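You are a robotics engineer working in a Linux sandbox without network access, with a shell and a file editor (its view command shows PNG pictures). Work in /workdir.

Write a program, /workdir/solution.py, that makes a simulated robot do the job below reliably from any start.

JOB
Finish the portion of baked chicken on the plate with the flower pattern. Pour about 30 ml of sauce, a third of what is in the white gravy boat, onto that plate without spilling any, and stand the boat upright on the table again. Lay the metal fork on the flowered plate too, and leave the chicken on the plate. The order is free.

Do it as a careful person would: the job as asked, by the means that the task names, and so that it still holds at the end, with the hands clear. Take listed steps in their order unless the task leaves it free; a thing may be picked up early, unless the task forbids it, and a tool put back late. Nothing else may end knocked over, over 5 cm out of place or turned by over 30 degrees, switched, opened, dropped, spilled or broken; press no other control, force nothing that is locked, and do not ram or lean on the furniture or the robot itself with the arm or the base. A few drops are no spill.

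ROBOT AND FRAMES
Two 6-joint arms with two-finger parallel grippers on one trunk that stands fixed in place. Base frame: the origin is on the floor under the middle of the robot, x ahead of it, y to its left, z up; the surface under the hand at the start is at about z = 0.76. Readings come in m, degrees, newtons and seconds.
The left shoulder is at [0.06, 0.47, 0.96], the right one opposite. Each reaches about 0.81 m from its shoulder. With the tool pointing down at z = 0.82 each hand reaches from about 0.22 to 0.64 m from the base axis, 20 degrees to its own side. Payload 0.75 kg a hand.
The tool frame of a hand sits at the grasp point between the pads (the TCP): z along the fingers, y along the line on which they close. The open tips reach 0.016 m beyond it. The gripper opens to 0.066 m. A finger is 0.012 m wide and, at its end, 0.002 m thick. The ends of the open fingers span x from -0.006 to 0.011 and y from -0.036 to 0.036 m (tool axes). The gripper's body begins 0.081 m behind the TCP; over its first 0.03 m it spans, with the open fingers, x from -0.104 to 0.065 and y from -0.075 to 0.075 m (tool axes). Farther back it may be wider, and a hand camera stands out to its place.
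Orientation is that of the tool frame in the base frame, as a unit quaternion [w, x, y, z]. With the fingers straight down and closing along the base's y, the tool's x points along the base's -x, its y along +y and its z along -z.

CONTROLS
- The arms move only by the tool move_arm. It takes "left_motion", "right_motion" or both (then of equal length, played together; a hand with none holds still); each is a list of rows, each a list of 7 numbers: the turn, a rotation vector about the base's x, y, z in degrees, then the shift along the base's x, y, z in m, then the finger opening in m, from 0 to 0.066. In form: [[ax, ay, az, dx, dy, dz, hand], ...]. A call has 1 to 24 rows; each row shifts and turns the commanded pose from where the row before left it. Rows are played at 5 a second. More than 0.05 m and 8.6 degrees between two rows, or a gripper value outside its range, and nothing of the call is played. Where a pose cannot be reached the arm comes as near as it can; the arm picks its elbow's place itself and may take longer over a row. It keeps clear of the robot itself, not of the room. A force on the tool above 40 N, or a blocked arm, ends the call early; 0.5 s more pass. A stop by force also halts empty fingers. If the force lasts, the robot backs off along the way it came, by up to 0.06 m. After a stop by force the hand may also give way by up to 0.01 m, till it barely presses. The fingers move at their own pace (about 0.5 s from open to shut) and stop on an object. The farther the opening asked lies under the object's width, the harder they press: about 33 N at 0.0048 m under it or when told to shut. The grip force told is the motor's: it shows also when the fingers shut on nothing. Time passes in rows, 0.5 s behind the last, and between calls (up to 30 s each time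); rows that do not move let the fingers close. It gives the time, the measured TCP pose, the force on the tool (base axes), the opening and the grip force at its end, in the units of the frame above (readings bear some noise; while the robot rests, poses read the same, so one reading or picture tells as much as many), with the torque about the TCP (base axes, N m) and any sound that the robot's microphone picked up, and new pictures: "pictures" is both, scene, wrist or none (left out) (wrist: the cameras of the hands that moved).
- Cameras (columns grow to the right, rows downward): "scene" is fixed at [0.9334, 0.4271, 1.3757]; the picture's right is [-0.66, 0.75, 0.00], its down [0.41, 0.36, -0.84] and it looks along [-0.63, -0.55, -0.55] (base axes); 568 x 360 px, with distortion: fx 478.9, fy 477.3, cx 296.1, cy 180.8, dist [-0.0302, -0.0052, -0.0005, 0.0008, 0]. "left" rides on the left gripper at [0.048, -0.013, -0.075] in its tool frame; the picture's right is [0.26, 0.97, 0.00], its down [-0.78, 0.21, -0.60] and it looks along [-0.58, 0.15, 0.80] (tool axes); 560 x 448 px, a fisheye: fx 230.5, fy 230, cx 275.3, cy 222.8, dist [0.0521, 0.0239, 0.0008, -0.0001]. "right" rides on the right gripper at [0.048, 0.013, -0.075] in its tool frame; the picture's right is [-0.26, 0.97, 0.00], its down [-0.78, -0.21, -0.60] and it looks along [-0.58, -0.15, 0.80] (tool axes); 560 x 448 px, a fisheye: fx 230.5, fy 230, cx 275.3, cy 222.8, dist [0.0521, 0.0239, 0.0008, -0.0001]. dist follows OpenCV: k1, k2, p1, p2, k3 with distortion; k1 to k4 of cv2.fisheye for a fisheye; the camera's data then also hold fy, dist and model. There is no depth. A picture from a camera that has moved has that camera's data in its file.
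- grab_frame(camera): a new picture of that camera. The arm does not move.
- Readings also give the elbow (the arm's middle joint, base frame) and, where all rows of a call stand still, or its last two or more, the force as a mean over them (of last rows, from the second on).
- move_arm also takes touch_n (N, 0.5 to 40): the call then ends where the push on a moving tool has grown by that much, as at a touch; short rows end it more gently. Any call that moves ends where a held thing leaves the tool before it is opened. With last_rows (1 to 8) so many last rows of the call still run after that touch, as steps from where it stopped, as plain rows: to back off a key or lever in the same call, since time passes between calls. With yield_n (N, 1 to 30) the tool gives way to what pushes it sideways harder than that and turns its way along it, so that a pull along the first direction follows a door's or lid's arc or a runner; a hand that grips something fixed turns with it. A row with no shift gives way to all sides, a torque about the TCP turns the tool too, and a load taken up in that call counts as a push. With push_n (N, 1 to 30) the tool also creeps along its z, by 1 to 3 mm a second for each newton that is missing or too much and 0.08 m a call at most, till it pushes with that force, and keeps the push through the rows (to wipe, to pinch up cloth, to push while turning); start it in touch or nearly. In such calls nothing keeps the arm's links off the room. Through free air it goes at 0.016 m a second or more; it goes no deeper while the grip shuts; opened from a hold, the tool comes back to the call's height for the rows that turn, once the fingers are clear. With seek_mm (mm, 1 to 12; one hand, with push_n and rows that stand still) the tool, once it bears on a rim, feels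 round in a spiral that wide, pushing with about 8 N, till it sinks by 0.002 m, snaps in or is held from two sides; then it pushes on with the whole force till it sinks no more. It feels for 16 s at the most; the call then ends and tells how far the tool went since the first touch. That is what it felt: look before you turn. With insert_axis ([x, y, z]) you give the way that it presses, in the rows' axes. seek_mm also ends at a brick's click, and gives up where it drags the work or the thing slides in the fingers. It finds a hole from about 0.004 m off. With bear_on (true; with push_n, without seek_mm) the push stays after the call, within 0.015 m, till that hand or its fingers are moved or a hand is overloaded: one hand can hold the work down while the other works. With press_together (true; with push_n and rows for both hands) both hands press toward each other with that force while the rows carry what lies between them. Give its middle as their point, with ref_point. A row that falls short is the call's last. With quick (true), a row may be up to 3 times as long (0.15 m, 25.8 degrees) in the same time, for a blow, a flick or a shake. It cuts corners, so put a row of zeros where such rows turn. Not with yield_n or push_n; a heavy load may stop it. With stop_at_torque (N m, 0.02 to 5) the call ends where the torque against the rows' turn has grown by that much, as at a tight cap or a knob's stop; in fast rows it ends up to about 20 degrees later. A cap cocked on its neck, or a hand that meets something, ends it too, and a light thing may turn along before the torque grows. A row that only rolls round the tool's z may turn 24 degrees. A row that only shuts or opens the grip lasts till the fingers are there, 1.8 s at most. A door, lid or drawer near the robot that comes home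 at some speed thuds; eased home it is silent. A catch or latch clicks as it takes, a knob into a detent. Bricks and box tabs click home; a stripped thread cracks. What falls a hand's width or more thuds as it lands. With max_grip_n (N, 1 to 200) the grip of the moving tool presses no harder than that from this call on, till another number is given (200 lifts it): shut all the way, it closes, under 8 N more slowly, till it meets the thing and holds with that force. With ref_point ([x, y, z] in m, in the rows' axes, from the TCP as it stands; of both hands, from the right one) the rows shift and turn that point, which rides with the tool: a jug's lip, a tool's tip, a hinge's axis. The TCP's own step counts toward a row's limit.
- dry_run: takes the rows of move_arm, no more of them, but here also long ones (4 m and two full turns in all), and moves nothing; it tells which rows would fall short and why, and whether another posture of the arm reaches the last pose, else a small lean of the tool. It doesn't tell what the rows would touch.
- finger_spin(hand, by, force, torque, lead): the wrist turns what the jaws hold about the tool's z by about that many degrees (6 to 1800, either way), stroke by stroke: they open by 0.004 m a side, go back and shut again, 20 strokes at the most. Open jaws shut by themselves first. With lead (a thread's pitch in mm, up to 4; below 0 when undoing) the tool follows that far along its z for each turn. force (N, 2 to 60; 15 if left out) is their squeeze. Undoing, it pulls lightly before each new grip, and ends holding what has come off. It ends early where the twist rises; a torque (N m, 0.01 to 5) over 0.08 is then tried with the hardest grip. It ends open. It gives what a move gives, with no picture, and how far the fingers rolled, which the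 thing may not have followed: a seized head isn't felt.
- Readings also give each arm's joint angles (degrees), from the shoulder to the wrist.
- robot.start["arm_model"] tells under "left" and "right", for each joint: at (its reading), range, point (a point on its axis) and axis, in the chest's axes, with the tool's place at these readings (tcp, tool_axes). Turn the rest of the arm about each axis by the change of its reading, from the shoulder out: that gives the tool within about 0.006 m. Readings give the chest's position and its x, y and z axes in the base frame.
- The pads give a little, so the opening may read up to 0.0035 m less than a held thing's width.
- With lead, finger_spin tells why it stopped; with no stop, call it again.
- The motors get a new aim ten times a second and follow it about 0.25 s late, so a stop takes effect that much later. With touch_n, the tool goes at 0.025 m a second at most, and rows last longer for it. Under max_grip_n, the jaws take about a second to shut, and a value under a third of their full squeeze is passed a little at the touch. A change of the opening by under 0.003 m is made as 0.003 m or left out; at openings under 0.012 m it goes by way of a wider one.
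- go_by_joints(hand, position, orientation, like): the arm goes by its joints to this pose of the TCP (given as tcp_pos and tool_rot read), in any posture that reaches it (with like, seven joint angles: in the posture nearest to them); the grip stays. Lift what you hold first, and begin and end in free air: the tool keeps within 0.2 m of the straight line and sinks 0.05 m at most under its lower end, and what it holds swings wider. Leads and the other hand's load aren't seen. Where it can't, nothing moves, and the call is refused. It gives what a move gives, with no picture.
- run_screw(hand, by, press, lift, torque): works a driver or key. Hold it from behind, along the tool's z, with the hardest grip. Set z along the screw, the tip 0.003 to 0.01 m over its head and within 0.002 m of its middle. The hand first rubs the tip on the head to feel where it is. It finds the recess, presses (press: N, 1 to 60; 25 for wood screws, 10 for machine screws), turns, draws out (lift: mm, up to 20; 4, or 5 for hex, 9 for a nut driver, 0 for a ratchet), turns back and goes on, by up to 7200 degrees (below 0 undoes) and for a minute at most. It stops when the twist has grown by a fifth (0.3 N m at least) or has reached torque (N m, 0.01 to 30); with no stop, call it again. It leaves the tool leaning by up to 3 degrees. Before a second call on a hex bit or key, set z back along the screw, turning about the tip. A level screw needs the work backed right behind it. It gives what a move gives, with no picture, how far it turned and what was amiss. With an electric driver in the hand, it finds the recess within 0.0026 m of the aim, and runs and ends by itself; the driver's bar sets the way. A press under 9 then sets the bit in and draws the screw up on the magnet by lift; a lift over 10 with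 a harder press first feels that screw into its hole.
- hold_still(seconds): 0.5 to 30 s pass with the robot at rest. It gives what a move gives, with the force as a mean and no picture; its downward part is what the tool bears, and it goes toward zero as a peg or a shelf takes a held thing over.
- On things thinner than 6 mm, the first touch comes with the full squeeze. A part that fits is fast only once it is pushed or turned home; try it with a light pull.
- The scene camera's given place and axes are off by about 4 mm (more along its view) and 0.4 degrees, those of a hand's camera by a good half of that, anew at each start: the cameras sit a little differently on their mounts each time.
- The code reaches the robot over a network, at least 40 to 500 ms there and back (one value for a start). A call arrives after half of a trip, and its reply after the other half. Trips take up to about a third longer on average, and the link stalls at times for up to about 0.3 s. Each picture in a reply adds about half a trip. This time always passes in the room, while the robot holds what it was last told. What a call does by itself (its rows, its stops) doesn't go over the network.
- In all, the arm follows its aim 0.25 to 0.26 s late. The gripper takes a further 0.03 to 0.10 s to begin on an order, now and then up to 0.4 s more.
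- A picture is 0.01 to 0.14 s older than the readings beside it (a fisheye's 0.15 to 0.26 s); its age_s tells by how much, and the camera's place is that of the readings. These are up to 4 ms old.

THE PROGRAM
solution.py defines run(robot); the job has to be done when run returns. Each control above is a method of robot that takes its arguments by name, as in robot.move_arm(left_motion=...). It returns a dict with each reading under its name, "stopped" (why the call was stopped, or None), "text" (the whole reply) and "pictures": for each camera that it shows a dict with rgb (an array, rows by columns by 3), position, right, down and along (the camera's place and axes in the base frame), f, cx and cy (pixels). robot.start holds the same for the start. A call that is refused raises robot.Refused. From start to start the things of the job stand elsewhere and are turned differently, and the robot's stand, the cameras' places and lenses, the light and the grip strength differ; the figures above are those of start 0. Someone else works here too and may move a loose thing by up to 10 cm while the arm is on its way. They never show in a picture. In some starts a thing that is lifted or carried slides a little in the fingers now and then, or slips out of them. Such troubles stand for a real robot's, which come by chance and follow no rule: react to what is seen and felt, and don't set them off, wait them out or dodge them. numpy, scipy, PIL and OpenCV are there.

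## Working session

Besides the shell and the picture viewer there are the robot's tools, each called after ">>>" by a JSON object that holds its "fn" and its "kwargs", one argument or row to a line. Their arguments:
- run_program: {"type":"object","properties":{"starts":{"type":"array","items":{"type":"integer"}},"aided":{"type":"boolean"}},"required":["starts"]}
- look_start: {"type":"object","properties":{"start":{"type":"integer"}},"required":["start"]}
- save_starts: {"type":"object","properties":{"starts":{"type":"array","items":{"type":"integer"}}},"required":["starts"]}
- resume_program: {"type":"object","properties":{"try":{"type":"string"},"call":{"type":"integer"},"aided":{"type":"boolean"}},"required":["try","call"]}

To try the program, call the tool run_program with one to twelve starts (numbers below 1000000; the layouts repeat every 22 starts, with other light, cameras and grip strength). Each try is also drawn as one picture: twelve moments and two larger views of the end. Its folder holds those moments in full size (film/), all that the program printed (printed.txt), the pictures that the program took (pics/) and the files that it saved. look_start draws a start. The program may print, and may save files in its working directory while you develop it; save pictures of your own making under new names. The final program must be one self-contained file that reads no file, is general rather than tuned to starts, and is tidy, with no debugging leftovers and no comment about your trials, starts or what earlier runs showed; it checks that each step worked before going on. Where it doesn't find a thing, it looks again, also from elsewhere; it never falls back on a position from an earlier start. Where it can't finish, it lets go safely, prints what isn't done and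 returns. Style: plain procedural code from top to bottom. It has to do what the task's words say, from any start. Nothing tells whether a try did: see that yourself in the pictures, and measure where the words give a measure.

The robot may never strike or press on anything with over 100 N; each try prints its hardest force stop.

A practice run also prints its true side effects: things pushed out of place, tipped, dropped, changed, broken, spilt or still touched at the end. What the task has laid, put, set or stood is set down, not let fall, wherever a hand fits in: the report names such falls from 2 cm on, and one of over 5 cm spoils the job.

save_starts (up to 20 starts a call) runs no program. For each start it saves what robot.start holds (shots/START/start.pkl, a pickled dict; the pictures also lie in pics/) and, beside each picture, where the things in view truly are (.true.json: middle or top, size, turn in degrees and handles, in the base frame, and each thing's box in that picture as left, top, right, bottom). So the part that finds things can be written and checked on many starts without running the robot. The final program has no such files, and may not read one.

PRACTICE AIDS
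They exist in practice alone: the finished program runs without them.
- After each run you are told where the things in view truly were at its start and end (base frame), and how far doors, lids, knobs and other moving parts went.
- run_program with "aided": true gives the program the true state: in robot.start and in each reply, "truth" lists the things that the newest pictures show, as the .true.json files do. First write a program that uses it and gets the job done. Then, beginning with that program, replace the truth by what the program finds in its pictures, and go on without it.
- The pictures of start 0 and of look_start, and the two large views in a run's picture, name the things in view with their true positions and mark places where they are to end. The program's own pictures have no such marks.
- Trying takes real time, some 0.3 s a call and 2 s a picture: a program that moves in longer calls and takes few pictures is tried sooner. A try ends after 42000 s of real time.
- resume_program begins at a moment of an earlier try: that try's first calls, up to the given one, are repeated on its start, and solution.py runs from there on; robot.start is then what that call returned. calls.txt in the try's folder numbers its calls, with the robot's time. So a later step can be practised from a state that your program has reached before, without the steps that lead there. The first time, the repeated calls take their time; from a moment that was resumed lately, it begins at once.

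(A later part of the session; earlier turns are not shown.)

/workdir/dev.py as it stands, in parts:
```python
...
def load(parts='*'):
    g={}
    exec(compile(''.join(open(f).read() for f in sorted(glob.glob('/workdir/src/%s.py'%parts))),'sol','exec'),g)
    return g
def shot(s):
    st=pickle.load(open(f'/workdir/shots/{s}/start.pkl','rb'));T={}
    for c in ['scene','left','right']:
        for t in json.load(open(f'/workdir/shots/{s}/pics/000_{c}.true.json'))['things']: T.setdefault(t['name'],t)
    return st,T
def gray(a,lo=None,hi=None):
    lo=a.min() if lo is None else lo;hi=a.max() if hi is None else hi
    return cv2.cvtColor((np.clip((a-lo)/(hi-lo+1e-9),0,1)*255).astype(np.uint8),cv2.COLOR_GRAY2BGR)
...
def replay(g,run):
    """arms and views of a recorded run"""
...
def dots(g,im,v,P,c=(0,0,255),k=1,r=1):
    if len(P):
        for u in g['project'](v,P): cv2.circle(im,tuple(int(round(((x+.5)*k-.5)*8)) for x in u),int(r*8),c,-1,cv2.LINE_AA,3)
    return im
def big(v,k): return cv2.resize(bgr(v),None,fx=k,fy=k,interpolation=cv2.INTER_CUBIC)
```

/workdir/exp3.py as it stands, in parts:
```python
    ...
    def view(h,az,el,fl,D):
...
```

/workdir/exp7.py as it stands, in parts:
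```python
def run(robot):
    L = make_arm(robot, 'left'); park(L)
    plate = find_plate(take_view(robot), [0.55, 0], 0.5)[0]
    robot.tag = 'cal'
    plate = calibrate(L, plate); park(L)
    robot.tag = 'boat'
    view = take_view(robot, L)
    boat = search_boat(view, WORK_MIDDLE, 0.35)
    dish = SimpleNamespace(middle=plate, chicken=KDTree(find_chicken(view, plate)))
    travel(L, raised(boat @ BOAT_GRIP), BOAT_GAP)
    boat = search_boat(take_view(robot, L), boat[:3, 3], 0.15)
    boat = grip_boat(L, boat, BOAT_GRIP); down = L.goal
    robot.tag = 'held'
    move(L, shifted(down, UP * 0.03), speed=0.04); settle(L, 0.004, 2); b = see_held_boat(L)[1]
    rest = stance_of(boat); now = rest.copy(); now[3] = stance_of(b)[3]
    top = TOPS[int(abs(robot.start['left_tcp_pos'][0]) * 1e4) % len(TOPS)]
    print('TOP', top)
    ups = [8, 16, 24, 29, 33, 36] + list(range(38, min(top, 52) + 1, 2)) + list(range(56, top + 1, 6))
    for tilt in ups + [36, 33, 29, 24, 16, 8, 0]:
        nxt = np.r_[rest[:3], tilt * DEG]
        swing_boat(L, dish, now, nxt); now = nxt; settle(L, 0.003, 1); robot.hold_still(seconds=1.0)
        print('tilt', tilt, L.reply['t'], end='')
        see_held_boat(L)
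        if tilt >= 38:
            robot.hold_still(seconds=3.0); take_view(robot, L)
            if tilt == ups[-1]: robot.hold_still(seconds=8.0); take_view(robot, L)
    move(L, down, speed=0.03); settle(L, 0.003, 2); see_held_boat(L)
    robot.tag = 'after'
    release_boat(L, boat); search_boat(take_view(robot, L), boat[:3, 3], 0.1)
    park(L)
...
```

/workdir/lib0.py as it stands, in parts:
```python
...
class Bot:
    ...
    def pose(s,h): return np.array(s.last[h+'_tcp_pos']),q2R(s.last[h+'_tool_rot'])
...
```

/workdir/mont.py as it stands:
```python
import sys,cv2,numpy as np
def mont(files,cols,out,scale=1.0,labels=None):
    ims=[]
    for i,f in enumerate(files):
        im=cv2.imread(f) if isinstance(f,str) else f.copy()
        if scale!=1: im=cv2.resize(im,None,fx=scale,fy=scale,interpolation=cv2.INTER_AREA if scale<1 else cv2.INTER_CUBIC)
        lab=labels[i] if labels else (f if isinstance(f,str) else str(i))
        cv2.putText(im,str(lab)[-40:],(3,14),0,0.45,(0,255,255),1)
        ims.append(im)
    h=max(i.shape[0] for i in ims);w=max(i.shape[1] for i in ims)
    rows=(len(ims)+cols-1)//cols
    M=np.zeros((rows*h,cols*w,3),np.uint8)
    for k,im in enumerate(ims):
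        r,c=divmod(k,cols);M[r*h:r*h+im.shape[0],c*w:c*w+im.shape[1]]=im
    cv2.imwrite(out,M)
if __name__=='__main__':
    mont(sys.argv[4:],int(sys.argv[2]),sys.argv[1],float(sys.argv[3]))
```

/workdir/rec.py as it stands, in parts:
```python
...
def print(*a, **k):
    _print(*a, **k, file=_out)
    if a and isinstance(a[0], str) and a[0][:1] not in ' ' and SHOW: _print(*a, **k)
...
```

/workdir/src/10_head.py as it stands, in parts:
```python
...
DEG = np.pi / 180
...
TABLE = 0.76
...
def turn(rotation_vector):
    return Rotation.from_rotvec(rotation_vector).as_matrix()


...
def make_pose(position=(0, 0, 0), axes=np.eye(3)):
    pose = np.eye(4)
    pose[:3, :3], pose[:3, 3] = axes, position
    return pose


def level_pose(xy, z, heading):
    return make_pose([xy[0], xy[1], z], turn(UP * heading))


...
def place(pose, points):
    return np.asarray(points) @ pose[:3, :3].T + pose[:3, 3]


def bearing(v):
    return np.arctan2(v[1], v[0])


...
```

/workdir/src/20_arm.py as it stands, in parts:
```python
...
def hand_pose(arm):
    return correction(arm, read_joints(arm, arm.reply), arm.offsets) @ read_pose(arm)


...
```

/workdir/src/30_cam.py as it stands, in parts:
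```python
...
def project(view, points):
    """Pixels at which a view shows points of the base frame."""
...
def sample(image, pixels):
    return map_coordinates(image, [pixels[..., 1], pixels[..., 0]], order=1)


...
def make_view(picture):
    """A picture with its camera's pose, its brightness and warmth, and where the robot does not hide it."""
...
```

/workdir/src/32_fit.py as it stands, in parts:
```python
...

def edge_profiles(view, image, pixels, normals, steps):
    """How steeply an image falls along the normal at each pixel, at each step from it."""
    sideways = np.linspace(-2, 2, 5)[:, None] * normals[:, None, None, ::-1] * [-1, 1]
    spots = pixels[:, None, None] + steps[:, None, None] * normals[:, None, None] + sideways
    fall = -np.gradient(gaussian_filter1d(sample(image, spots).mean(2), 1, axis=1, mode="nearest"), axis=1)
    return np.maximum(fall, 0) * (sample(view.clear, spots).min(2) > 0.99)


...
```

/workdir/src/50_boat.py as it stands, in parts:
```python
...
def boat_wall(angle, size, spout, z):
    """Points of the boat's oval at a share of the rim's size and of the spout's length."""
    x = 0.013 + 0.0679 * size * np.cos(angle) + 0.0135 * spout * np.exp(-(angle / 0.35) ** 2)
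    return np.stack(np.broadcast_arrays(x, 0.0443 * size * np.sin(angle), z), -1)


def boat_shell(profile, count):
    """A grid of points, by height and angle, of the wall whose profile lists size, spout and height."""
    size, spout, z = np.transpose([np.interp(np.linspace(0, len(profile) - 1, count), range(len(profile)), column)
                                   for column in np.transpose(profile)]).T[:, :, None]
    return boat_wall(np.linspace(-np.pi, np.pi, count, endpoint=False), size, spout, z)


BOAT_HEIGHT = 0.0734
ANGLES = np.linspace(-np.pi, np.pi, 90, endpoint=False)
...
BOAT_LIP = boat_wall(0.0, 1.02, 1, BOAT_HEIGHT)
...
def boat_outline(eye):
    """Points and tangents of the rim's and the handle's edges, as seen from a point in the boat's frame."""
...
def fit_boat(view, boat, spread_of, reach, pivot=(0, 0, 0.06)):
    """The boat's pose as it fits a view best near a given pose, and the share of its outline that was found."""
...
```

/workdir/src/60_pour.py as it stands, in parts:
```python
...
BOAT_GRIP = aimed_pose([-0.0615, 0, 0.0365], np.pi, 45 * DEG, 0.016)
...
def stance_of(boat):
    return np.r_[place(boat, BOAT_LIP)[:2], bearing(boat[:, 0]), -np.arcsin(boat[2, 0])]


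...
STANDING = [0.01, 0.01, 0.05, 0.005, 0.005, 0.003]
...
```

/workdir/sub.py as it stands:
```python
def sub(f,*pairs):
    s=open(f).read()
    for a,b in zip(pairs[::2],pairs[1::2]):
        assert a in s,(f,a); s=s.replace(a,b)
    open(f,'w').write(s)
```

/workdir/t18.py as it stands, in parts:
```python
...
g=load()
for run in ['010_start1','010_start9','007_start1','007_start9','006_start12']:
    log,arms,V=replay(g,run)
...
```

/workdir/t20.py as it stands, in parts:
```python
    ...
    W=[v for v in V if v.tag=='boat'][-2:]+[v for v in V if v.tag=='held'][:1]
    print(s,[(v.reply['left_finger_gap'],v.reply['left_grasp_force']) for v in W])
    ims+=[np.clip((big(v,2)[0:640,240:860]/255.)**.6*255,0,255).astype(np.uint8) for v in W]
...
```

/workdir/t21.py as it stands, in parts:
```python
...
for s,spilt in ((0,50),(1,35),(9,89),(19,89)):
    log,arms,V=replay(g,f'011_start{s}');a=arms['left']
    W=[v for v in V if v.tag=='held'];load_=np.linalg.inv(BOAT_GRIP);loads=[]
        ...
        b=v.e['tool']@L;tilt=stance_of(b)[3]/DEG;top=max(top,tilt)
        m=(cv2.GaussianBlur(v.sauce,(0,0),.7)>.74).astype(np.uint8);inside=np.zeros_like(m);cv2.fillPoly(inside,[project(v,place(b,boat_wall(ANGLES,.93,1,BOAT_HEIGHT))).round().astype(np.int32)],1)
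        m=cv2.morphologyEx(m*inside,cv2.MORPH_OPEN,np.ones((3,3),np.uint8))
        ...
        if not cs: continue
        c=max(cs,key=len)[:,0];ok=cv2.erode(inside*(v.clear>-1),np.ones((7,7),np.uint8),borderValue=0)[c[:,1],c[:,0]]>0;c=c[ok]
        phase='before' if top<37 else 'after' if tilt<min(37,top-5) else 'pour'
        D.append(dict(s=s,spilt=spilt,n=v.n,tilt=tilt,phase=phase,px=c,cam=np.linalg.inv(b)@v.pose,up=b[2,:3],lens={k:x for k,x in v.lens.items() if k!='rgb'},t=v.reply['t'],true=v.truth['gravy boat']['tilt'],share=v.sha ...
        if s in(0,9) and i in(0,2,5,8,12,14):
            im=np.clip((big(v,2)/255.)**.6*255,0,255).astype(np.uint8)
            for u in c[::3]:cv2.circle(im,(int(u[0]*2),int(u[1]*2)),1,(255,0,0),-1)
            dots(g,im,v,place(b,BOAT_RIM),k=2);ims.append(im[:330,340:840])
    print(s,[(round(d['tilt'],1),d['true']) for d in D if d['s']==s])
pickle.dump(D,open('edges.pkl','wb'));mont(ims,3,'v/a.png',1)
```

View /workdir/v/a.png

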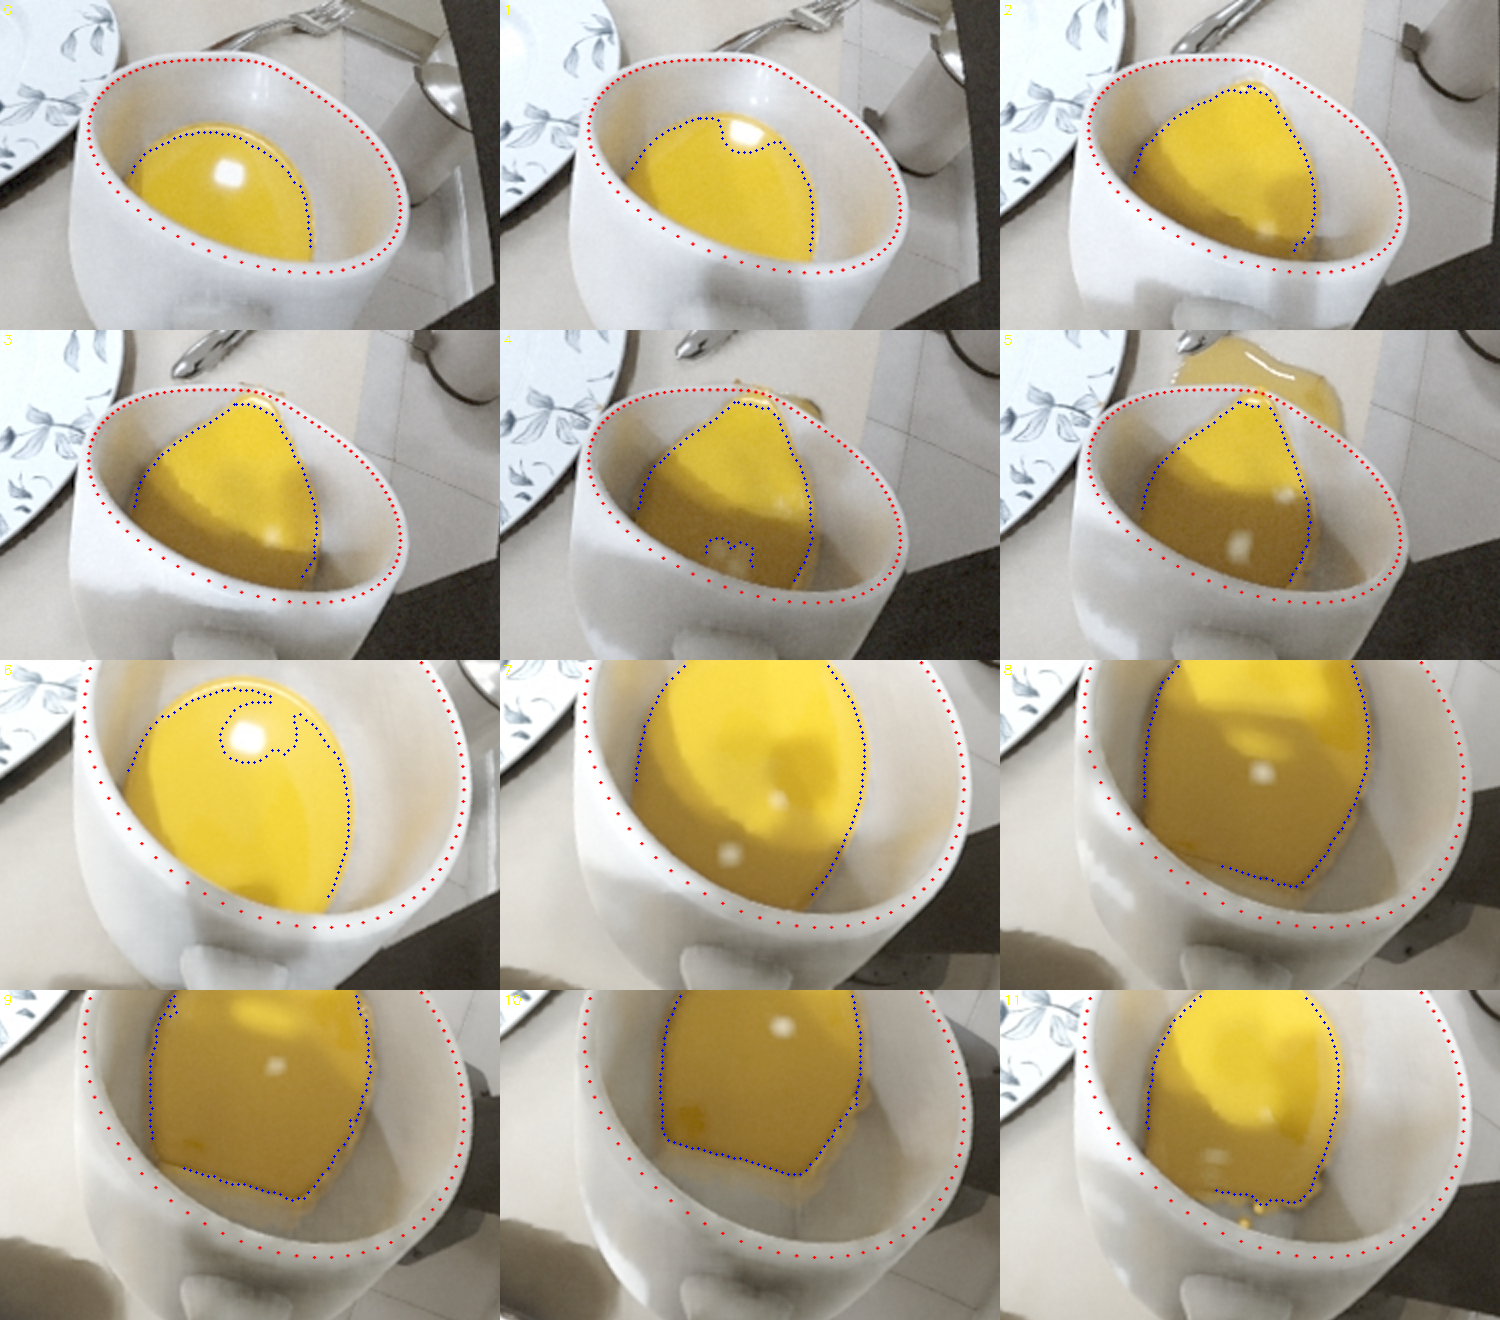

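```bash
cd /workdir
python3 - <<'E'
from sub import sub
sub('t21.py',"m=(cv2.GaussianBlur(v.sauce,(0,0),.7)>.74).astype(np.uint8);inside=np.zeros_like(m);cv2.fillPoly(inside,[project(v,place(b,boat_wall(ANGLES,.93,1,BOAT_HEIGHT))).round().astype(np.int32)],1)",
"m=(cv2.resize(cv2.GaussianBlur(v.sauce,(0,0),.5),None,fx=3,fy=3,interpolation=cv2.INTER_CUBIC)>.56).astype(np.uint8);inside=np.zeros_like(m);cv2.fillPoly(inside,[(project(v,place(b,boat_wall(ANGLES,.95,1,BOAT_HEIGHT)))*3+1).round().astype(np.int32)],1)",
"cv2.erode(inside*(v.clear>-1),np.ones((7,7),np.uint8),borderValue=0)[c[:,1],c[:,0]]>0;c=c[ok]","cv2.erode(inside,np.ones((21,21),np.uint8),borderValue=0)[c[:,1],c[:,0]]>0;c=((c[ok]-1)/3)[::8]",
"for u in c[::3]","for u in c","    print(s,[(round","    0 and print(s,[(round")
E
python3 t21.py; cat > t22.py <<'E'
from dev import *
g=load();globals().update(g)
D=pickle.load(open('edges.pkl','rb'))
def rays(d):
    l=d['lens'];u=(d['px']-[l['cx'],l['cy']])/[l['f'],l['fy']];r=np.linalg.norm(u,axis=1);th=r.copy();k=l['dist']
    for _ in range(8): th=r/np.polyval([k[3],k[2],k[1],k[0],1],th**2)
    return np.c_[u/r[:,None]*np.sin(th)[:,None],np.cos(th)]@d['cam'][:3,:3].T
for d in D: d['rays']=rays(d)
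ZS=np.array([0,.004,.010,.018,.028,.040,.052,1])
def profile(p):
    z=np.minimum(p[0]+ZS,BOAT_HEIGHT);k=np.r_[p[1:8],.96];sp=np.clip((z-p[8])/(BOAT_HEIGHT-p[8]),0,1)**p[9]
    return np.r_[[[0,0,z[0]]],np.c_[k,sp,z]]
def shell(p,n=64):
    S=boat_shell(profile(p),n);N=np.cross((np.roll(S,-1,1)-np.roll(S,1,1))/2,np.gradient(S,axis=0));return S,N
def vol(SN,up,level): return np.sum(np.maximum(level-SN[0]@up,0)*-(SN[1]@up))*1e6
def dist(p,P):
    pr=profile(p);z=P[:,2];ang=np.arctan2(P[:,1]/.0443,(P[:,0]-.013)/.0679);sp=np.interp(z,pr[1:,2],pr[1:,1])
    for _ in range(3):
        x=P[:,0]-.013-.0135*sp*np.exp(-(ang/.35)**2);ang=np.arctan2(P[:,1]/.0443,x/.0679)
    k=np.hypot(x/.0679,P[:,1]/.0443);Q=np.c_[k*.055,z];A=np.c_[pr[:,0]*.055,pr[:,2]];a,e=A[:-1],np.diff(A,axis=0)
    t=np.clip(np.sum((Q[:,None]-a)*e,2)/np.sum(e*e,1),0,1);R=Q[:,None]-a-t[...,None]*e;dd=np.linalg.norm(R,axis=2);j=dd.argmin(1);i=np.arange(len(P))
    return dd[i,j]*np.sign(R[i,j,0]*e[j,1]-R[i,j,1]*e[j,0])*1000
def cut(d,level):
    o=d['cam'][:3,3];return o+d['rays']*((level-o@d['up'])/(d['rays']@d['up']))[:,None]
use=[d for d in D if d['phase']!='pour' and (d['phase']=='before' or d['s'] in(0,1)) and len(d['px'])>15]
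p0=np.array([.008,.5,.66,.76,.84,.92,.96,.97,.05,1]);sc=np.array([.003,.1,.1,.1,.1,.1,.1,.1,.01,.5])
S=[0,1,9,19]
def res(x,show=False):
    p=p0+x[:10]*sc;V0=dict(zip(S,90+x[10:14]*10));SN=shell(p);out=[x[:10]*.5,(x[12:14]*10)/.3,np.diff(p[2:8],2)*30]
    for d in use:
        V=V0[d['s']]-(d['spilt'] if d['phase']=='after' else 0);lv=brentq(lambda h:vol(SN,d['up'],h)-V,-.1,.1);r=dist(p,cut(d,lv));out.append(r)
        if show:
            own=least_squares(lambda h:dist(p,cut(d,h[0]/1000)),[lv*1000],loss='cauchy',f_scale=.5).x[0]/1000
            print(d['s'],d['phase'],round(d['tilt'],1),'V',round(V,1),'own',round(vol(SN,d['up'],own),1),'mad',np.median(abs(r)).round(2),end=' | ' if d['n']%2 else '\n')
    return np.concatenate(out)
f=least_squares(res,np.zeros(14),loss='cauchy',f_scale=.7,diff_step=None,x_scale=1,max_nfev=25);p=p0+f.x[:10]*sc
print(profile(p),90+f.x[10:]*10);res(f.x,True);SN=shell(p);pickle.dump(p,open('inner.pkl','wb'))
print()
for d in D:
    if d['phase']=='pour' and d['tilt']<51 and len(d['px'])>10:
        lip=(SN[0][-1]@d['up']).min();own=least_squares(lambda h:dist(p,cut(d,h[0]/1000)),[lip*1000],loss='cauchy',f_scale=.5).x[0]/1000
        print(d['s'],round(d['t']),round(d['tilt'],1),'lipV',round(vol(SN,d['up'],lip),1),'own',round(vol(SN,d['up'],own),1),'head',round((own-lip)*1000,1),end=' | ' if d['n']%2 else '\n')
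E
time python3 t22.py
```

```text
[[0.     0.     0.0096]
 [0.5583 0.     0.0096]
 [0.6983 0.     0.0136]
 [0.7299 0.     0.0196]
 [0.8307 0.     0.0276]
 [0.9313 0.     0.0376]
 [0.9414 0.     0.0496]
 [0.9154 0.1675 0.0616]
 [0.96   1.     0.0734]] [85.9753 87.4266 87.5327 89.9521]
0 before 19.3 V 86.0 own 90.5 mad 1.42
0 before 17.0 V 86.0 own 88.9 mad 1.32
0 before 24.4 V 86.0 own 92.9 mad 1.61 | 0 before 29.6 V 86.0 own 79.5 mad 1.09
0 before 33.4 V 86.0 own 84.1 mad 0.85
0 before 35.8 V 86.0 own 81.4 mad 0.93
0 after 35.7 V 36.0 own 34.9 mad 0.55 | 0 after 32.7 V 36.0 own 33.1 mad 0.77
0 after 27.9 V 36.0 own 39.9 mad 0.95
0 after 22.9 V 36.0 own 38.4 mad 0.61
0 after 15.4 V 36.0 own 36.2 mad 0.51 | 0 after 7.2 V 36.0 own 28.2 mad 2.21
0 after -0.4 V 36.0 own 29.3 mad 2.11 | 1 before 8.1 V 87.4 own 88.7 mad 0.35
1 before 16.2 V 87.4 own 92.5 mad 0.67 | 1 before 24.2 V 87.4 own 81.8 mad 0.67 | 1 before 28.5 V 87.4 own 85.7 mad 0.36 | 1 before 32.2 V 87.4 own 86.0 mad 0.4 | 1 before 35.8 V 87.4 own 91.5 mad 0.68 | 1 after 35.1 V 52.4 own 52.2 mad 0.42
1 after 32.6 V 52.4 own 50.5 mad 0.41 | 1 after 28.6 V 52.4 own 49.1 mad 0.71
1 after 23.1 V 52.4 own 55.3 mad 0.52 | 1 after 14.7 V 52.4 own 53.1 mad 0.16 | 1 after 7.3 V 52.4 own 52.2 mad 0.21 | 1 after -0.3 V 52.4 own 49.1 mad 0.92
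9 before 8.3 V 87.5 own 87.4 mad 0.2 | 9 before 16.2 V 87.5 own 90.3 mad 0.36
9 before 24.5 V 87.5 own 91.1 mad 0.43
9 before 28.8 V 87.5 own 79.7 mad 1.0 | 9 before 33.1 V 87.5 own 82.4 mad 0.72 | 9 before 35.9 V 87.5 own 85.8 mad 0.48 | 19 before 7.8 V 90.0 own 90.3 mad 0.14 | 19 before 16.1 V 90.0 own 92.8 mad 0.38
19 before 24.0 V 90.0 own 82.9 mad 0.85
19 before 28.7 V 90.0 own 86.2 mad 0.49
19 before 33.1 V 90.0 own 91.6 mad 0.42
19 before 36.2 V 90.0 own 89.4 mad 0.39 | 
0 90 37.7 lipV 68.1 own 83.0 head 2.7
0 94 37.7 lipV 68.1 own 81.0 head 2.4
0 98 39.6 lipV 58.1 own 83.3 head 4.8
0 102 39.6 lipV 58.1 own 83.7 head 4.9
0 106 41.8 lipV 47.4 own 77.1 head 6.1 | 0 110 41.8 lipV 47.4 own 74.7 head 5.6 | 0 113 43.5 lipV 40.4 own 70.5 head 6.6
0 117 43.5 lipV 40.4 own 66.9 head 5.9
0 120 45.5 lipV 33.0 own 62.6 head 6.9 | 0 124 45.5 lipV 33.0 own 57.7 head 5.9 | 0 127 47.9 lipV 25.2 own 53.7 head 7.4
0 131 47.9 lipV 25.2 own 51.0 head 6.8
0 134 49.8 lipV 19.9 own 49.2 head 8.1 | 0 138 49.8 lipV 19.9 own 42.0 head 6.4 | 0 147 49.8 lipV 19.9 own 39.2 head 5.7 | 1 98 37.3 lipV 70.2 own 88.3 head 3.2
1 103 37.3 lipV 70.2 own 86.8 head 3.0
1 106 39.4 lipV 59.1 own 89.4 head 5.6 | 1 110 39.4 lipV 59.1 own 88.6 head 5.5 | 1 114 41.6 lipV 48.5 own 89.7 head 8.0
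1 118 41.6 lipV 48.5 own 83.6 head 7.0
1 122 43.6 lipV 39.9 own 77.1 head 7.9 | 1 126 43.6 lipV 39.9 own 71.6 head 6.9 | 1 130 45.4 lipV 33.2 own 68.0 head 8.0
1 134 45.4 lipV 33.2 own 63.5 head 7.1
1 143 45.4 lipV 33.2 own 58.6 head 6.1
9 115 38.4 lipV 64.0 own 90.7 head 4.8 | 9 120 38.4 lipV 64.0 own 89.1 head 4.6 | 9 124 41.1 lipV 50.6 own 87.4 head 7.1
9 129 41.1 lipV 50.6 own 82.2 head 6.2
9 133 43.7 lipV 39.5 own 74.9 head 7.6 | 9 138 43.7 lipV 39.5 own 68.7 head 6.4 | 9 143 45.6 lipV 32.5 own 65.9 head 7.7
9 148 45.6 lipV 32.5 own 58.6 head 6.3
9 196 49.0 lipV 21.9 own 52.9 head 8.2 | 9 201 49.0 lipV 21.9 own 46.4 head 6.8 | 19 88 37.3 lipV 70.3 own 91.5 head 3.8
19 92 37.3 lipV 70.3 own 93.2 head 4.0
19 96 39.5 lipV 58.3 own 94.2 head 6.6 | 19 100 39.5 lipV 58.3 own 92.6 head 6.3 | 19 103 41.9 lipV 47.0 own 87.2 head 7.9
19 108 41.9 lipV 47.0 own 85.3 head 7.6
19 111 43.8 lipV 39.1 own 87.3 head 9.9 | 19 115 43.8 lipV 39.1 own 75.4 head 7.8 | 19 118 45.2 lipV 34.1 own 69.5 head 8.0
19 123 45.2 lipV 34.1 own 64.2 head 7.0
19 126 47.3 lipV 26.9 own 66.3 head 9.5 | 19 130 47.3 lipV 26.9 own 57.5 head 7.7 | 19 134 49.4 lipV 20.8 own 61.9 head 10.5
19 138 49.4 lipV 20.8 own 55.6 head 9.2
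real	0m4.859s
user	0m6.509s
sys	0m0.052s
```

```bash
cd /workdir
cat > t23.py <<'E'
from dev import *
g=load();globals().update(g)
D=pickle.load(open('edges.pkl','rb'));ims=[]
for s,t in((9,143),(1,130)):
    log,arms,V=replay(g,f'011_start{s}');d=min((d for d in D if d['s']==s),key=lambda d:abs(d['t']-t));v=[v for v in V if v.n==d['n']][0];b=v.pose@np.linalg.inv(d['cam'])
    P,T=boat_outline(d['cam'][:3,3])
    for im in(np.clip((big(v,2)/255.)**.6*255,0,255).astype(np.uint8),gray(cv2.resize(v.white,None,fx=2,fy=2),2.5,5),gray(cv2.resize(v.warmth,None,fx=2,fy=2),-.1,.7)):
        dots(g,im,v,place(b,P),k=2,r=.8);ims.append(im[:560,340:840])
mont(ims,3,'v/a.png',1)
E
python3 t23.py
```

```text
(no output)
```

View /workdir/v/a.png

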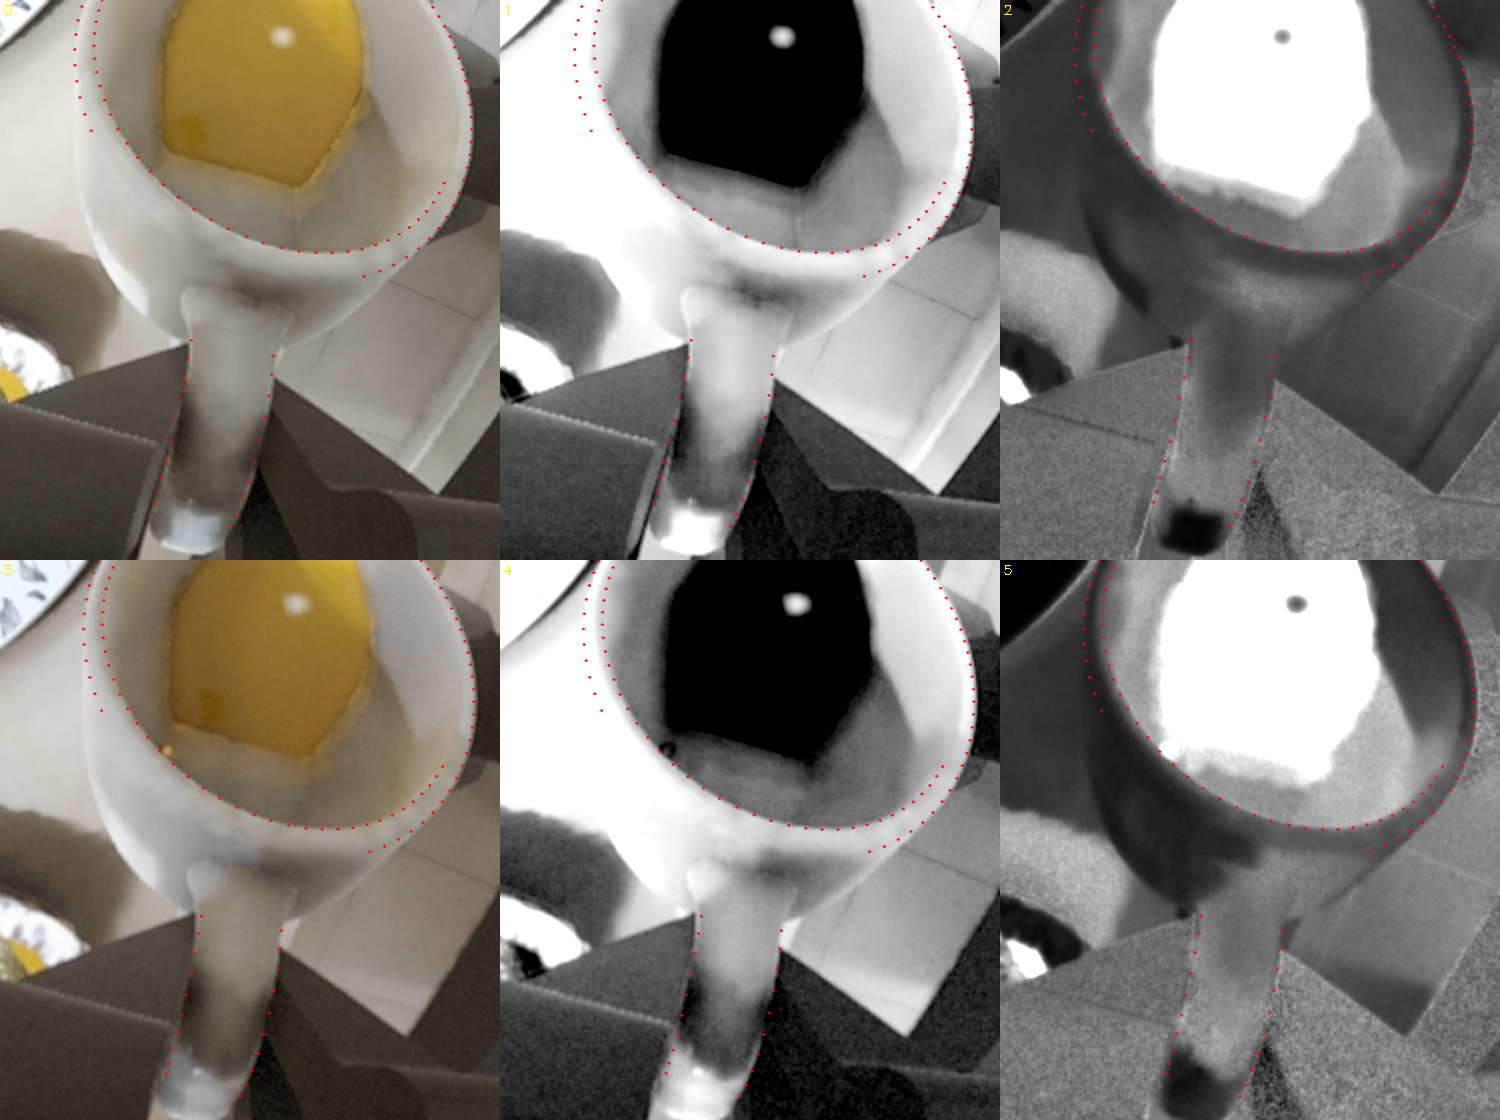

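```bash
cd /workdir && cat > t24.py <<'E'
from dev import *
g=load();globals().update(g)
R={s:replay(g,f'011_start{s}') for s in(0,1,9,19)}
def variant(flip):
    def edge_profiles(view, image, pixels, normals, steps):
        sideways = np.linspace(-2, 2, 5)[:, None] * normals[:, None, None, ::-1] * [-1, 1]
        spots = pixels[:, None, None] + steps[:, None, None] * normals[:, None, None] + sideways
        fall = -np.gradient(gaussian_filter1d(sample(image, spots).mean(2), 1, axis=1, mode="nearest"), axis=1)
        return np.maximum(fall, -flip*fall) * (sample(view.clear, spots).min(2) > 0.99)
    g['edge_profiles']=edge_profiles
for flip,sp in((0,[.02,.05,.02,.001,.001,.001]),(.5,[.02,.05,.02,.001,.001,.001]),(0,[.01,.03,.01,.0005,.0005,.0005])):
    variant(flip);print('flip',flip,sp)
    for s,(log,arms,V) in R.items():
        W=[v for v in V if v.tag=='held'];piv=np.array([-.083,0,.058]);o=[];sh=[]
        ld=np.linalg.inv(BOAT_GRIP)
        for i,v in enumerate(W):
            hand=v.e['tool'];fits=[]
            for d in ([0,11,-11] if (s==0 and (i<2 or i==len(W)-1)) else [0]):
                fits.append(fit_boat(v,hand@ld@make_pose(piv,turn([0,d*DEG,0]))@make_pose(-piv),sp if i else [.03,.04,.03,.003,.002,.003],12,piv))
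            b,share=max(fits,key=lambda f:f[1]);ld=np.linalg.inv(hand)@b
            o.append(np.arccos(b[2,2])/DEG-v.truth['gravy boat']['tilt']);sh.append(share)
        print(s,' '.join('%.1f'%x for x in o),'| minshare %.2f'%min(sh))
E
time python3 t24.py
```

```text
flip 0 [0.02, 0.05, 0.02, 0.001, 0.001, 0.001]
0 0.3 -0.2 -0.3 0.2 -0.5 0.4 -0.2 -0.3 -0.3 -0.3 -0.3 -0.0 0.0 -0.3 -0.4 -0.5 -0.5 -0.1 -0.1 -0.2 -0.2 -0.1 -0.2 -0.0 -0.5 -0.5 0.1 0.0 -1.4 11.4 | minshare 0.70
1 0.4 0.1 0.1 0.3 -0.4 0.2 -0.1 -0.8 -1.0 -1.0 -1.1 -0.9 -0.7 -0.5 -0.5 -0.7 -1.5 -1.6 -0.5 -0.7 -0.6 0.2 -0.1 -0.3 -0.3 0.3 | minshare 0.61
9 0.4 0.1 -0.2 0.3 -0.3 -0.1 -0.1 0.4 0.2 -0.7 -0.8 -1.2 -1.2 -1.7 -1.8 -0.6 -0.3 0.3 0.3 -0.0 -0.0 -0.7 -0.7 -0.8 -1.2 -0.4 -0.4 -0.2 -1.2 -1.0 -1.0 | minshare 0.62
19 0.8 0.1 0.3 0.4 -0.0 -0.7 -0.1 0.1 -0.0 -0.1 0.2 0.7 0.6 0.4 0.6 0.1 0.1 0.4 0.4 0.4 0.5 0.2 0.3 -0.3 -0.2 -0.5 -0.5 -0.6 -0.5 -0.3 -0.4 | minshare 0.63
flip 0.5 [0.02, 0.05, 0.02, 0.001, 0.001, 0.001]
0 0.4 -0.2 -0.3 0.2 -0.5 0.4 -0.2 -0.3 -0.3 -0.3 -0.3 -0.0 -0.0 -0.3 -0.4 -0.5 -0.5 -0.1 -0.1 -0.2 -0.2 -0.1 -0.2 -0.0 -0.5 -0.4 0.1 0.0 -1.2 10.3 | minshare 0.67
1 0.4 0.1 0.1 0.3 -0.4 0.2 -0.1 -0.8 -1.0 -1.1 -0.8 -0.4 -0.6 0.0 -0.3 -0.7 -0.7 -1.3 0.1 -0.5 -0.4 0.2 -0.1 -0.3 -0.1 0.2 | minshare 0.70
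9 0.3 0.1 -0.2 0.3 -0.3 -0.1 0.3 0.3 0.4 0.0 0.1 -0.4 -0.4 -0.4 -0.4 -1.0 -0.3 0.2 0.2 -0.0 0.0 0.4 -0.1 -0.8 -0.8 -1.7 -1.4 2.1 1.3 0.6 0.2 | minshare 0.70
19 -0.2 -0.3 0.0 0.0 -0.3 -1.0 -0.4 -0.4 -0.5 -0.3 -0.3 0.0 0.1 -0.1 -0.1 -0.8 -0.8 -0.6 -0.5 1.4 2.4 -0.3 0.5 2.5 2.6 0.8 0.6 -0.6 -0.6 -1.2 -0.8 | minshare 0.71
flip 0 [0.01, 0.03, 0.01, 0.0005, 0.0005, 0.0005]
0 0.3 -0.5 -0.4 0.1 -0.6 0.3 -0.3 -0.4 -0.3 -0.4 -0.4 -0.1 -0.0 -0.4 -0.4 -0.5 -0.5 -0.1 -0.0 -0.1 -0.1 -0.1 -0.2 -0.0 -0.5 -0.6 -0.0 -0.1 -1.2 10.2 | minshare 0.36
1 0.4 0.1 0.1 0.3 -0.5 0.2 0.0 -0.5 -0.5 -0.6 -0.6 -0.3 -0.3 -0.3 -0.3 -0.5 -0.5 -0.9 0.0 -0.4 -0.4 0.3 -0.1 -0.3 -0.5 0.5 | minshare 0.48
9 0.4 0.1 -0.1 0.2 -0.4 -0.1 -0.2 0.4 0.3 0.0 0.0 -0.3 -0.2 -0.4 -0.3 -0.2 -0.2 0.4 0.4 -0.0 0.0 -0.4 -0.4 -0.0 0.0 -0.5 -0.5 0.0 -1.0 -0.7 -0.7 | minshare 0.59
19 0.8 0.1 0.3 0.4 0.0 -0.6 -0.3 -0.1 -0.2 0.0 0.0 0.4 0.4 0.4 0.2 -0.3 -0.8 -0.6 -0.6 -0.5 -0.5 -2.4 -0.6 -1.6 -1.5 -1.6 -1.6 -1.5 -1.4 -0.7 -0.6 | minshare 0.48
real	0m13.375s
user	0m20.855s
sys	0m1.418s
```

```bash
cd /workdir
cat > src/52_sauce.py <<'E'
BOAT_INSIDE = boat_shell([[0, 0, 0.0096], [0.56, 0, 0.0096], [0.67, 0, 0.0135], [0.745, 0, 0.0196], [0.835, 0, 0.0276],
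                          [0.925, 0, 0.0376], [0.945, 0, 0.0496], [0.93, 0.2, 0.0616], [0.96, 1, BOAT_HEIGHT]], 240)
BOAT_PATCHES = np.cross(np.gradient(BOAT_INSIDE, axis=1), np.gradient(BOAT_INSIDE, axis=0))


def volume_under(boat, level):
    """Millilitres that the boat holds up to a height in the base frame."""
    depth = np.maximum(level - place(boat, BOAT_INSIDE[::3, ::3])[..., 2], 0)
    return -9e6 * np.sum(depth * (BOAT_PATCHES[::3, ::3] @ boat[2, :3]))


def see_sauce(view, boat):
    """Millilitres of sauce in the boat, from the height up to which its inside looks yellow."""
    points = BOAT_INSIDE[:-1] + np.diff(BOAT_INSIDE, axis=0) * np.linspace(0, 37, 240)[:, None] % 1 if False else BOAT_INSIDE[:-1] + np.diff(BOAT_INSIDE, axis=0) * (np.arange(240) * 0.618 % 1)[:, None]
    sight = place(np.linalg.inv(boat), view.pose[:3, 3]) - points
    opening = points + sight * (BOAT_HEIGHT - points[..., 2:]) / sight[..., 2:]
    seen = np.hypot((opening[..., 0] - 0.013) / 0.0679, opening[..., 1] / 0.0443) < 0.9
    points = place(boat, points[seen])
    pixels, order = project(view, points), np.argsort(points[:, 2])
    yellow = np.clip((sample(view.sauce, pixels) - 0.56) / 0.15, -1, 1) * sample(view.clear, pixels)
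    yellow *= np.linalg.norm(BOAT_PATCHES[:-1][seen], axis=1)
    return volume_under(boat, points[order[np.argmax(np.cumsum(yellow[order]))], 2])


E
python3 - <<'E'
from sub import sub
sub('src/52_sauce.py',"BOAT_INSIDE[:-1] + np.diff(BOAT_INSIDE, axis=0) * np.linspace(0, 37, 240)[:, None] % 1 if False else ","")
E
cat > t25.py <<'E'
from dev import *
g=load();globals().update(g)
import builtins
g['print']=lambda *a,**k:None
for run in['011_start0','011_start1','011_start9','011_start19','010_start1','010_start9','007_start9']:
    log,arms,V=replay(g,run);o=[];b=None
    W=[v for v in V if v.tag in('cal','boat','after') and v.hand=='left']
    for v in W[:12]:
        T=v.truth['gravy boat'];B=level_pose(T['centre'],TABLE,(T['yaw']+180)*DEG)
        if v.tag=='cal':continue
        b,sh=fit_boat(v,B,[.01,.01,.08,.006,.006,.003],22 if np.linalg.norm(v.pose[:3,3]-B[:3,3])<.2 else 12);b,sh=fit_boat(v,b,STANDING,8)
        o.append('%s d%.0f %.2f %.1f'%(v.tag[0],np.linalg.norm(v.pose[:3,3]-B[:3,3])*100,sh,see_sauce(v,level_pose(b[:2,3],b[2,3],bearing(b[:,0])))))
    print(run,' | '.join(o))
for s in range(22):
    st,T=shot(s);v=make_view(st['pictures']['scene']);T=T['gravy boat'];B=level_pose(T['centre'],TABLE,(T['yaw']+180)*DEG)
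    b,sh=fit_boat(v,B,[.01,.01,.05,.004,.004,.004],6);print(s,round(sh,2),round(see_sauce(v,b),1),end=' | ')
E
time python3 t25.py
```

```text
011_start0 b d48 0.98 74.1 | b d36 0.96 87.2 | b d24 0.92 87.2 | b d18 0.87 85.1 | b d17 0.93 86.6 | b d16 0.84 85.9 | a d24 0.92 34.0
011_start1 b d45 0.93 71.8 | b d37 0.90 83.7 | b d25 0.89 85.9 | b d18 0.83 82.1 | b d17 0.92 83.3 | b d17 0.95 82.8 | a d24 0.99 48.4
011_start9 b d45 0.97 76.2 | b d36 0.95 85.9 | b d25 0.97 87.6 | b d18 0.85 85.1 | b d17 0.87 86.6 | b d16 0.94 86.2
011_start19 b d48 0.99 77.4 | b d37 0.98 89.9 | b d25 0.94 88.5 | b d19 0.92 87.0 | b d17 0.95 87.0 | b d17 0.94 89.5
010_start1 b d36 0.88 93.3 | b d25 0.89 88.0 | b d20 0.91 86.2 | b d17 0.92 80.9 | b d17 0.93 84.9 | b d27 0.92 87.5 | b d25 0.94 87.3
010_start9 b d36 0.93 94.2 | b d25 0.90 88.6 | b d21 0.92 87.6 | b d17 0.95 85.6 | b d17 0.90 82.9 | b d27 0.93 88.8 | b d26 0.89 88.4
007_start9 b d36 0.92 93.1 | b d25 0.92 90.0 | b d20 0.88 88.9 | b d16 0.93 89.7 | b d16 0.97 89.7
0 0.95 78.3 | 1 0.96 80.5 | 2 0.96 74.7 | 3 0.78 94.0 | 4 0.99 72.7 | 5 0.93 72.1 | 6 0.95 74.6 | 7 0.88 75.8 | 8 1.02 49.3 | 9 0.92 67.5 | 10 0.95 72.0 | 11 0.93 69.7 | 12 0.91 78.5 | 13 0.95 70.1 | 14 0.93 72.0 | 15 0.96 84.8 | 16 0.98 69.8 | 17 0.93 81.5 | 18 0.93 69.4 | 19 0.97 79.3 | 20 0.94 78.5 | 21 0.97 72.1 | 
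real	0m9.579s
user	0m13.386s
sys	0m0.813s
```

```bash
cd /workdir && cat > t26.py <<'E'
from dev import *
import sys
g=load();globals().update(g);g['print']=lambda *a,**k:None
D=pickle.load(open('edges.pkl','rb'));S=[];H={}
for s,spilt in((0,50),(1,35),(9,None),(19,None)):
    log,arms,V=replay(g,f'011_start{s}');byn={v.n:v for v in V};a=arms['left']
    for v in V:
        if v.tag in('boat','after'):
            T=v.truth['gravy boat'];B=level_pose(T['centre'],TABLE,(T['yaw']+180)*DEG);d=np.linalg.norm(v.pose[:3,3]-B[:3,3])
            if .2<d<.3:
                b,sh=fit_boat(v,B,[.01,.01,.08,.006,.006,.003],14);b,sh=fit_boat(v,b,STANDING,8);S.append((s,'stand',v,level_pose(b[:2,3],b[2,3],bearing(b[:,0])),90-(spilt if v.tag=='after' else 0),1/.7,0))
    for d in D:
        if d['s']==s and d['tilt']<50.5 and (spilt or d['t']<(150 if s==9 else 136)):
            v=byn[d['n']];b=v.pose@np.linalg.inv(d['cam']);ld=np.linalg.inv(v.e['tool'])@b;a.offsets=v.e['offsets']
            if d['phase']=='pour' or d['tilt']>31: S.append((s,d['phase'],v,b,{'before':90,'after':90-(spilt or 0),'pour':None}[d['phase']],1/3,d['t']))
    hist=[]
    for name,kw,r in log:
        if 'left_tcp_pos' in r and r['left_finger_gap']<.012 and r['t']>70:
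            a.reply=r;hist.append((r['t'],hand_pose(a)@ld))
    H[s]=hist
P0=np.array([[0,0,.0096],[.56,0,.0096],[.67,0,.0135],[.745,0,.0196],[.835,0,.0276],[.925,0,.0376],[.945,0,.0496],[.93,.2,.0616],[.96,1,BOAT_HEIGHT]])
def setup(x):
    P=P0.copy();P[:3,2]+=x[0]*.001;P[1:8,0]+=x[1:8]*.02
    g['BOAT_INSIDE']=I=boat_shell(P,240);g['BOAT_PATCHES']=np.cross(np.gradient(I,axis=1),np.gradient(I,axis=0));return P
def flow(over,x): return (np.maximum(over-x[8],0)/x[9])**x[10]
def res(x,show=False):
    P=setup(x);out=[x[:8]*.5,np.diff(x[1:8],2)*1.,[(x[10]-2.5)/1]];sim={}
    for s,hist in H.items():
        V=90.;ts=[];Vs=[];keep=[volume_under(b,place(b,BOAT_LIP)[2]) for t,b in hist];T=[t for t,b in hist]
        for t in np.arange(T[0],T[-1],.2): V-=.2*flow(V-np.interp(t+.4,T,keep),x);ts.append(t);Vs.append(V)
        sim[s]=(ts,Vs)
        if s<2: out.append([(V-90+(50,35)[s])/.5]);show and print('total',s,90-V)
    for s,ph,v,b,true,w,t in S:
        if true is None:true=np.interp(t,*sim[s])
        e=see_sauce(v,b);out.append([(e-true)*w])
        if show:print(s,ph[:2],'%.0f'%(stance_of(b)[3]/DEG),'%.1f %+.1f'%(true,e-true),end=' | ')
    return np.concatenate(out)
x=np.r_[np.zeros(8),12,20,2.5];st=np.r_[[.3]*8,1,1,.1]
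for it in range(4):
    r=res(x);J=np.transpose([(res(x+d)-res(x-d))/2 for d in np.diag(st)]);w=1/np.sqrt(1+(r/2)**2);x=x-st*np.linalg.solve((J*w[:,None]**2).T@J+.02*np.eye(11),J.T@(r*w*w));print(it,(r@r).round(1),x.round(2))
res(x,True);print();print(setup(x))
for t in range(34,52,2):b=make_pose(axes=turn([0,t*DEG,0]));print(t,round(volume_under(b,place(b,BOAT_LIP)[2]),1),end=' | ')
E
time python3 t26.py
```

```text
0 1187.8 [-1.33 -0.69 -0.52 -0.06  0.56  0.64  0.11 -1.19 10.29 28.41  1.99]
1 275.1 [-1.8  -1.52 -0.62  0.09  0.94  0.98  0.53 -0.5  11.63 25.21  2.31]
2 218.5 [-1.69 -1.14 -0.58 -0.07  0.79  1.09  0.87 -0.73 12.02 25.49  2.16]
3 216.7 [-1.89 -1.46 -0.65  0.09  1.03  1.48  1.   -0.58 12.97 23.97  2.21]
total 0 46.52244788431216
total 1 33.2370164086774
0 st -0 90.0 -0.2 | 0 st -0 40.0 +0.5 | 0 be 33 90.0 -5.7 | 0 be 36 90.0 -5.4 | 0 po 38 89.0 -0.0 | 0 po 38 88.2 -2.8 | 0 po 40 85.3 +3.9 | 0 po 40 83.3 +6.0 | 0 po 42 79.7 +4.0 | 0 po 42 76.1 +4.3 | 0 po 44 72.5 +3.9 | 0 po 44 68.9 +2.6 | 0 po 45 65.2 -1.3 | 0 po 45 61.7 -1.4 | 0 po 48 58.0 -2.9 | 0 po 48 54.4 -3.7 | 0 po 50 51.2 -4.9 | 0 po 50 47.9 -4.1 | 0 po 50 43.5 -2.4 | 0 af 36 40.0 -5.3 | 0 af 33 40.0 -5.8 | 1 st -0 90.0 -1.3 | 1 st -0 55.0 -0.4 | 1 be 32 90.0 -2.9 | 1 be 36 90.0 +3.0 | 1 po 37 89.5 +0.6 | 1 po 37 88.7 -2.0 | 1 po 39 86.7 +3.9 | 1 po 39 84.2 +4.4 | 1 po 42 80.6 +8.0 | 1 po 42 76.9 +6.1 | 1 po 44 72.7 +5.8 | 1 po 44 68.7 +4.1 | 1 po 45 65.0 +4.9 | 1 po 45 61.4 +4.3 | 1 po 45 56.8 +2.4 | 1 af 35 55.0 -3.9 | 1 af 33 55.0 -4.8 | 9 st -0 90.0 -0.2 | 9 be 33 90.0 -6.6 | 9 be 36 90.0 -4.0 | 9 po 38 88.1 +2.5 | 9 po 38 86.3 +4.3 | 9 po 41 82.1 +4.2 | 9 po 41 78.1 +2.7 | 9 po 44 72.9 +1.1 | 9 po 44 68.4 +0.0 | 9 po 46 63.9 -0.6 | 9 po 46 60.2 -1.2 | 19 st -0 90.0 +1.2 | 19 be 33 90.0 +4.0 | 19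 be 36 90.0 +1.4 | 19 po 37 89.4 +3.9 | 19 po 37 88.6 +4.7 | 19 po 40 86.3 +8.2 | 19 po 40 83.7 +7.2 | 19 po 42 79.8 +8.8 | 19 po 42 75.9 +7.8 | 19 po 44 71.9 +9.5 | 19 po 44 67.9 +6.4 | 19 po 45 64.7 +6.5 | 19 po 45 61.5 +3.7 | 19 po 47 58.0 +2.2 | 19 po 47 54.6 -0.5 | 19 po 49 51.3 +3.1 | 
[[0.     0.     0.0077]
 [0.5307 0.     0.0077]
 [0.6569 0.     0.0116]
 [0.7467 0.     0.0196]
 [0.8556 0.     0.0276]
 [0.9547 0.     0.0376]
 [0.9649 0.     0.0496]
 [0.9184 0.2    0.0616]
 [0.96   1.     0.0734]]
34 87.9 | 36 74.1 | 38 61.9 | 40 51.1 | 42 41.7 | 44 33.4 | 46 26.2 | 48 19.9 | 50 14.6 | 
real	0m47.355s
user	0m47.274s
sys	0m0.884s
```

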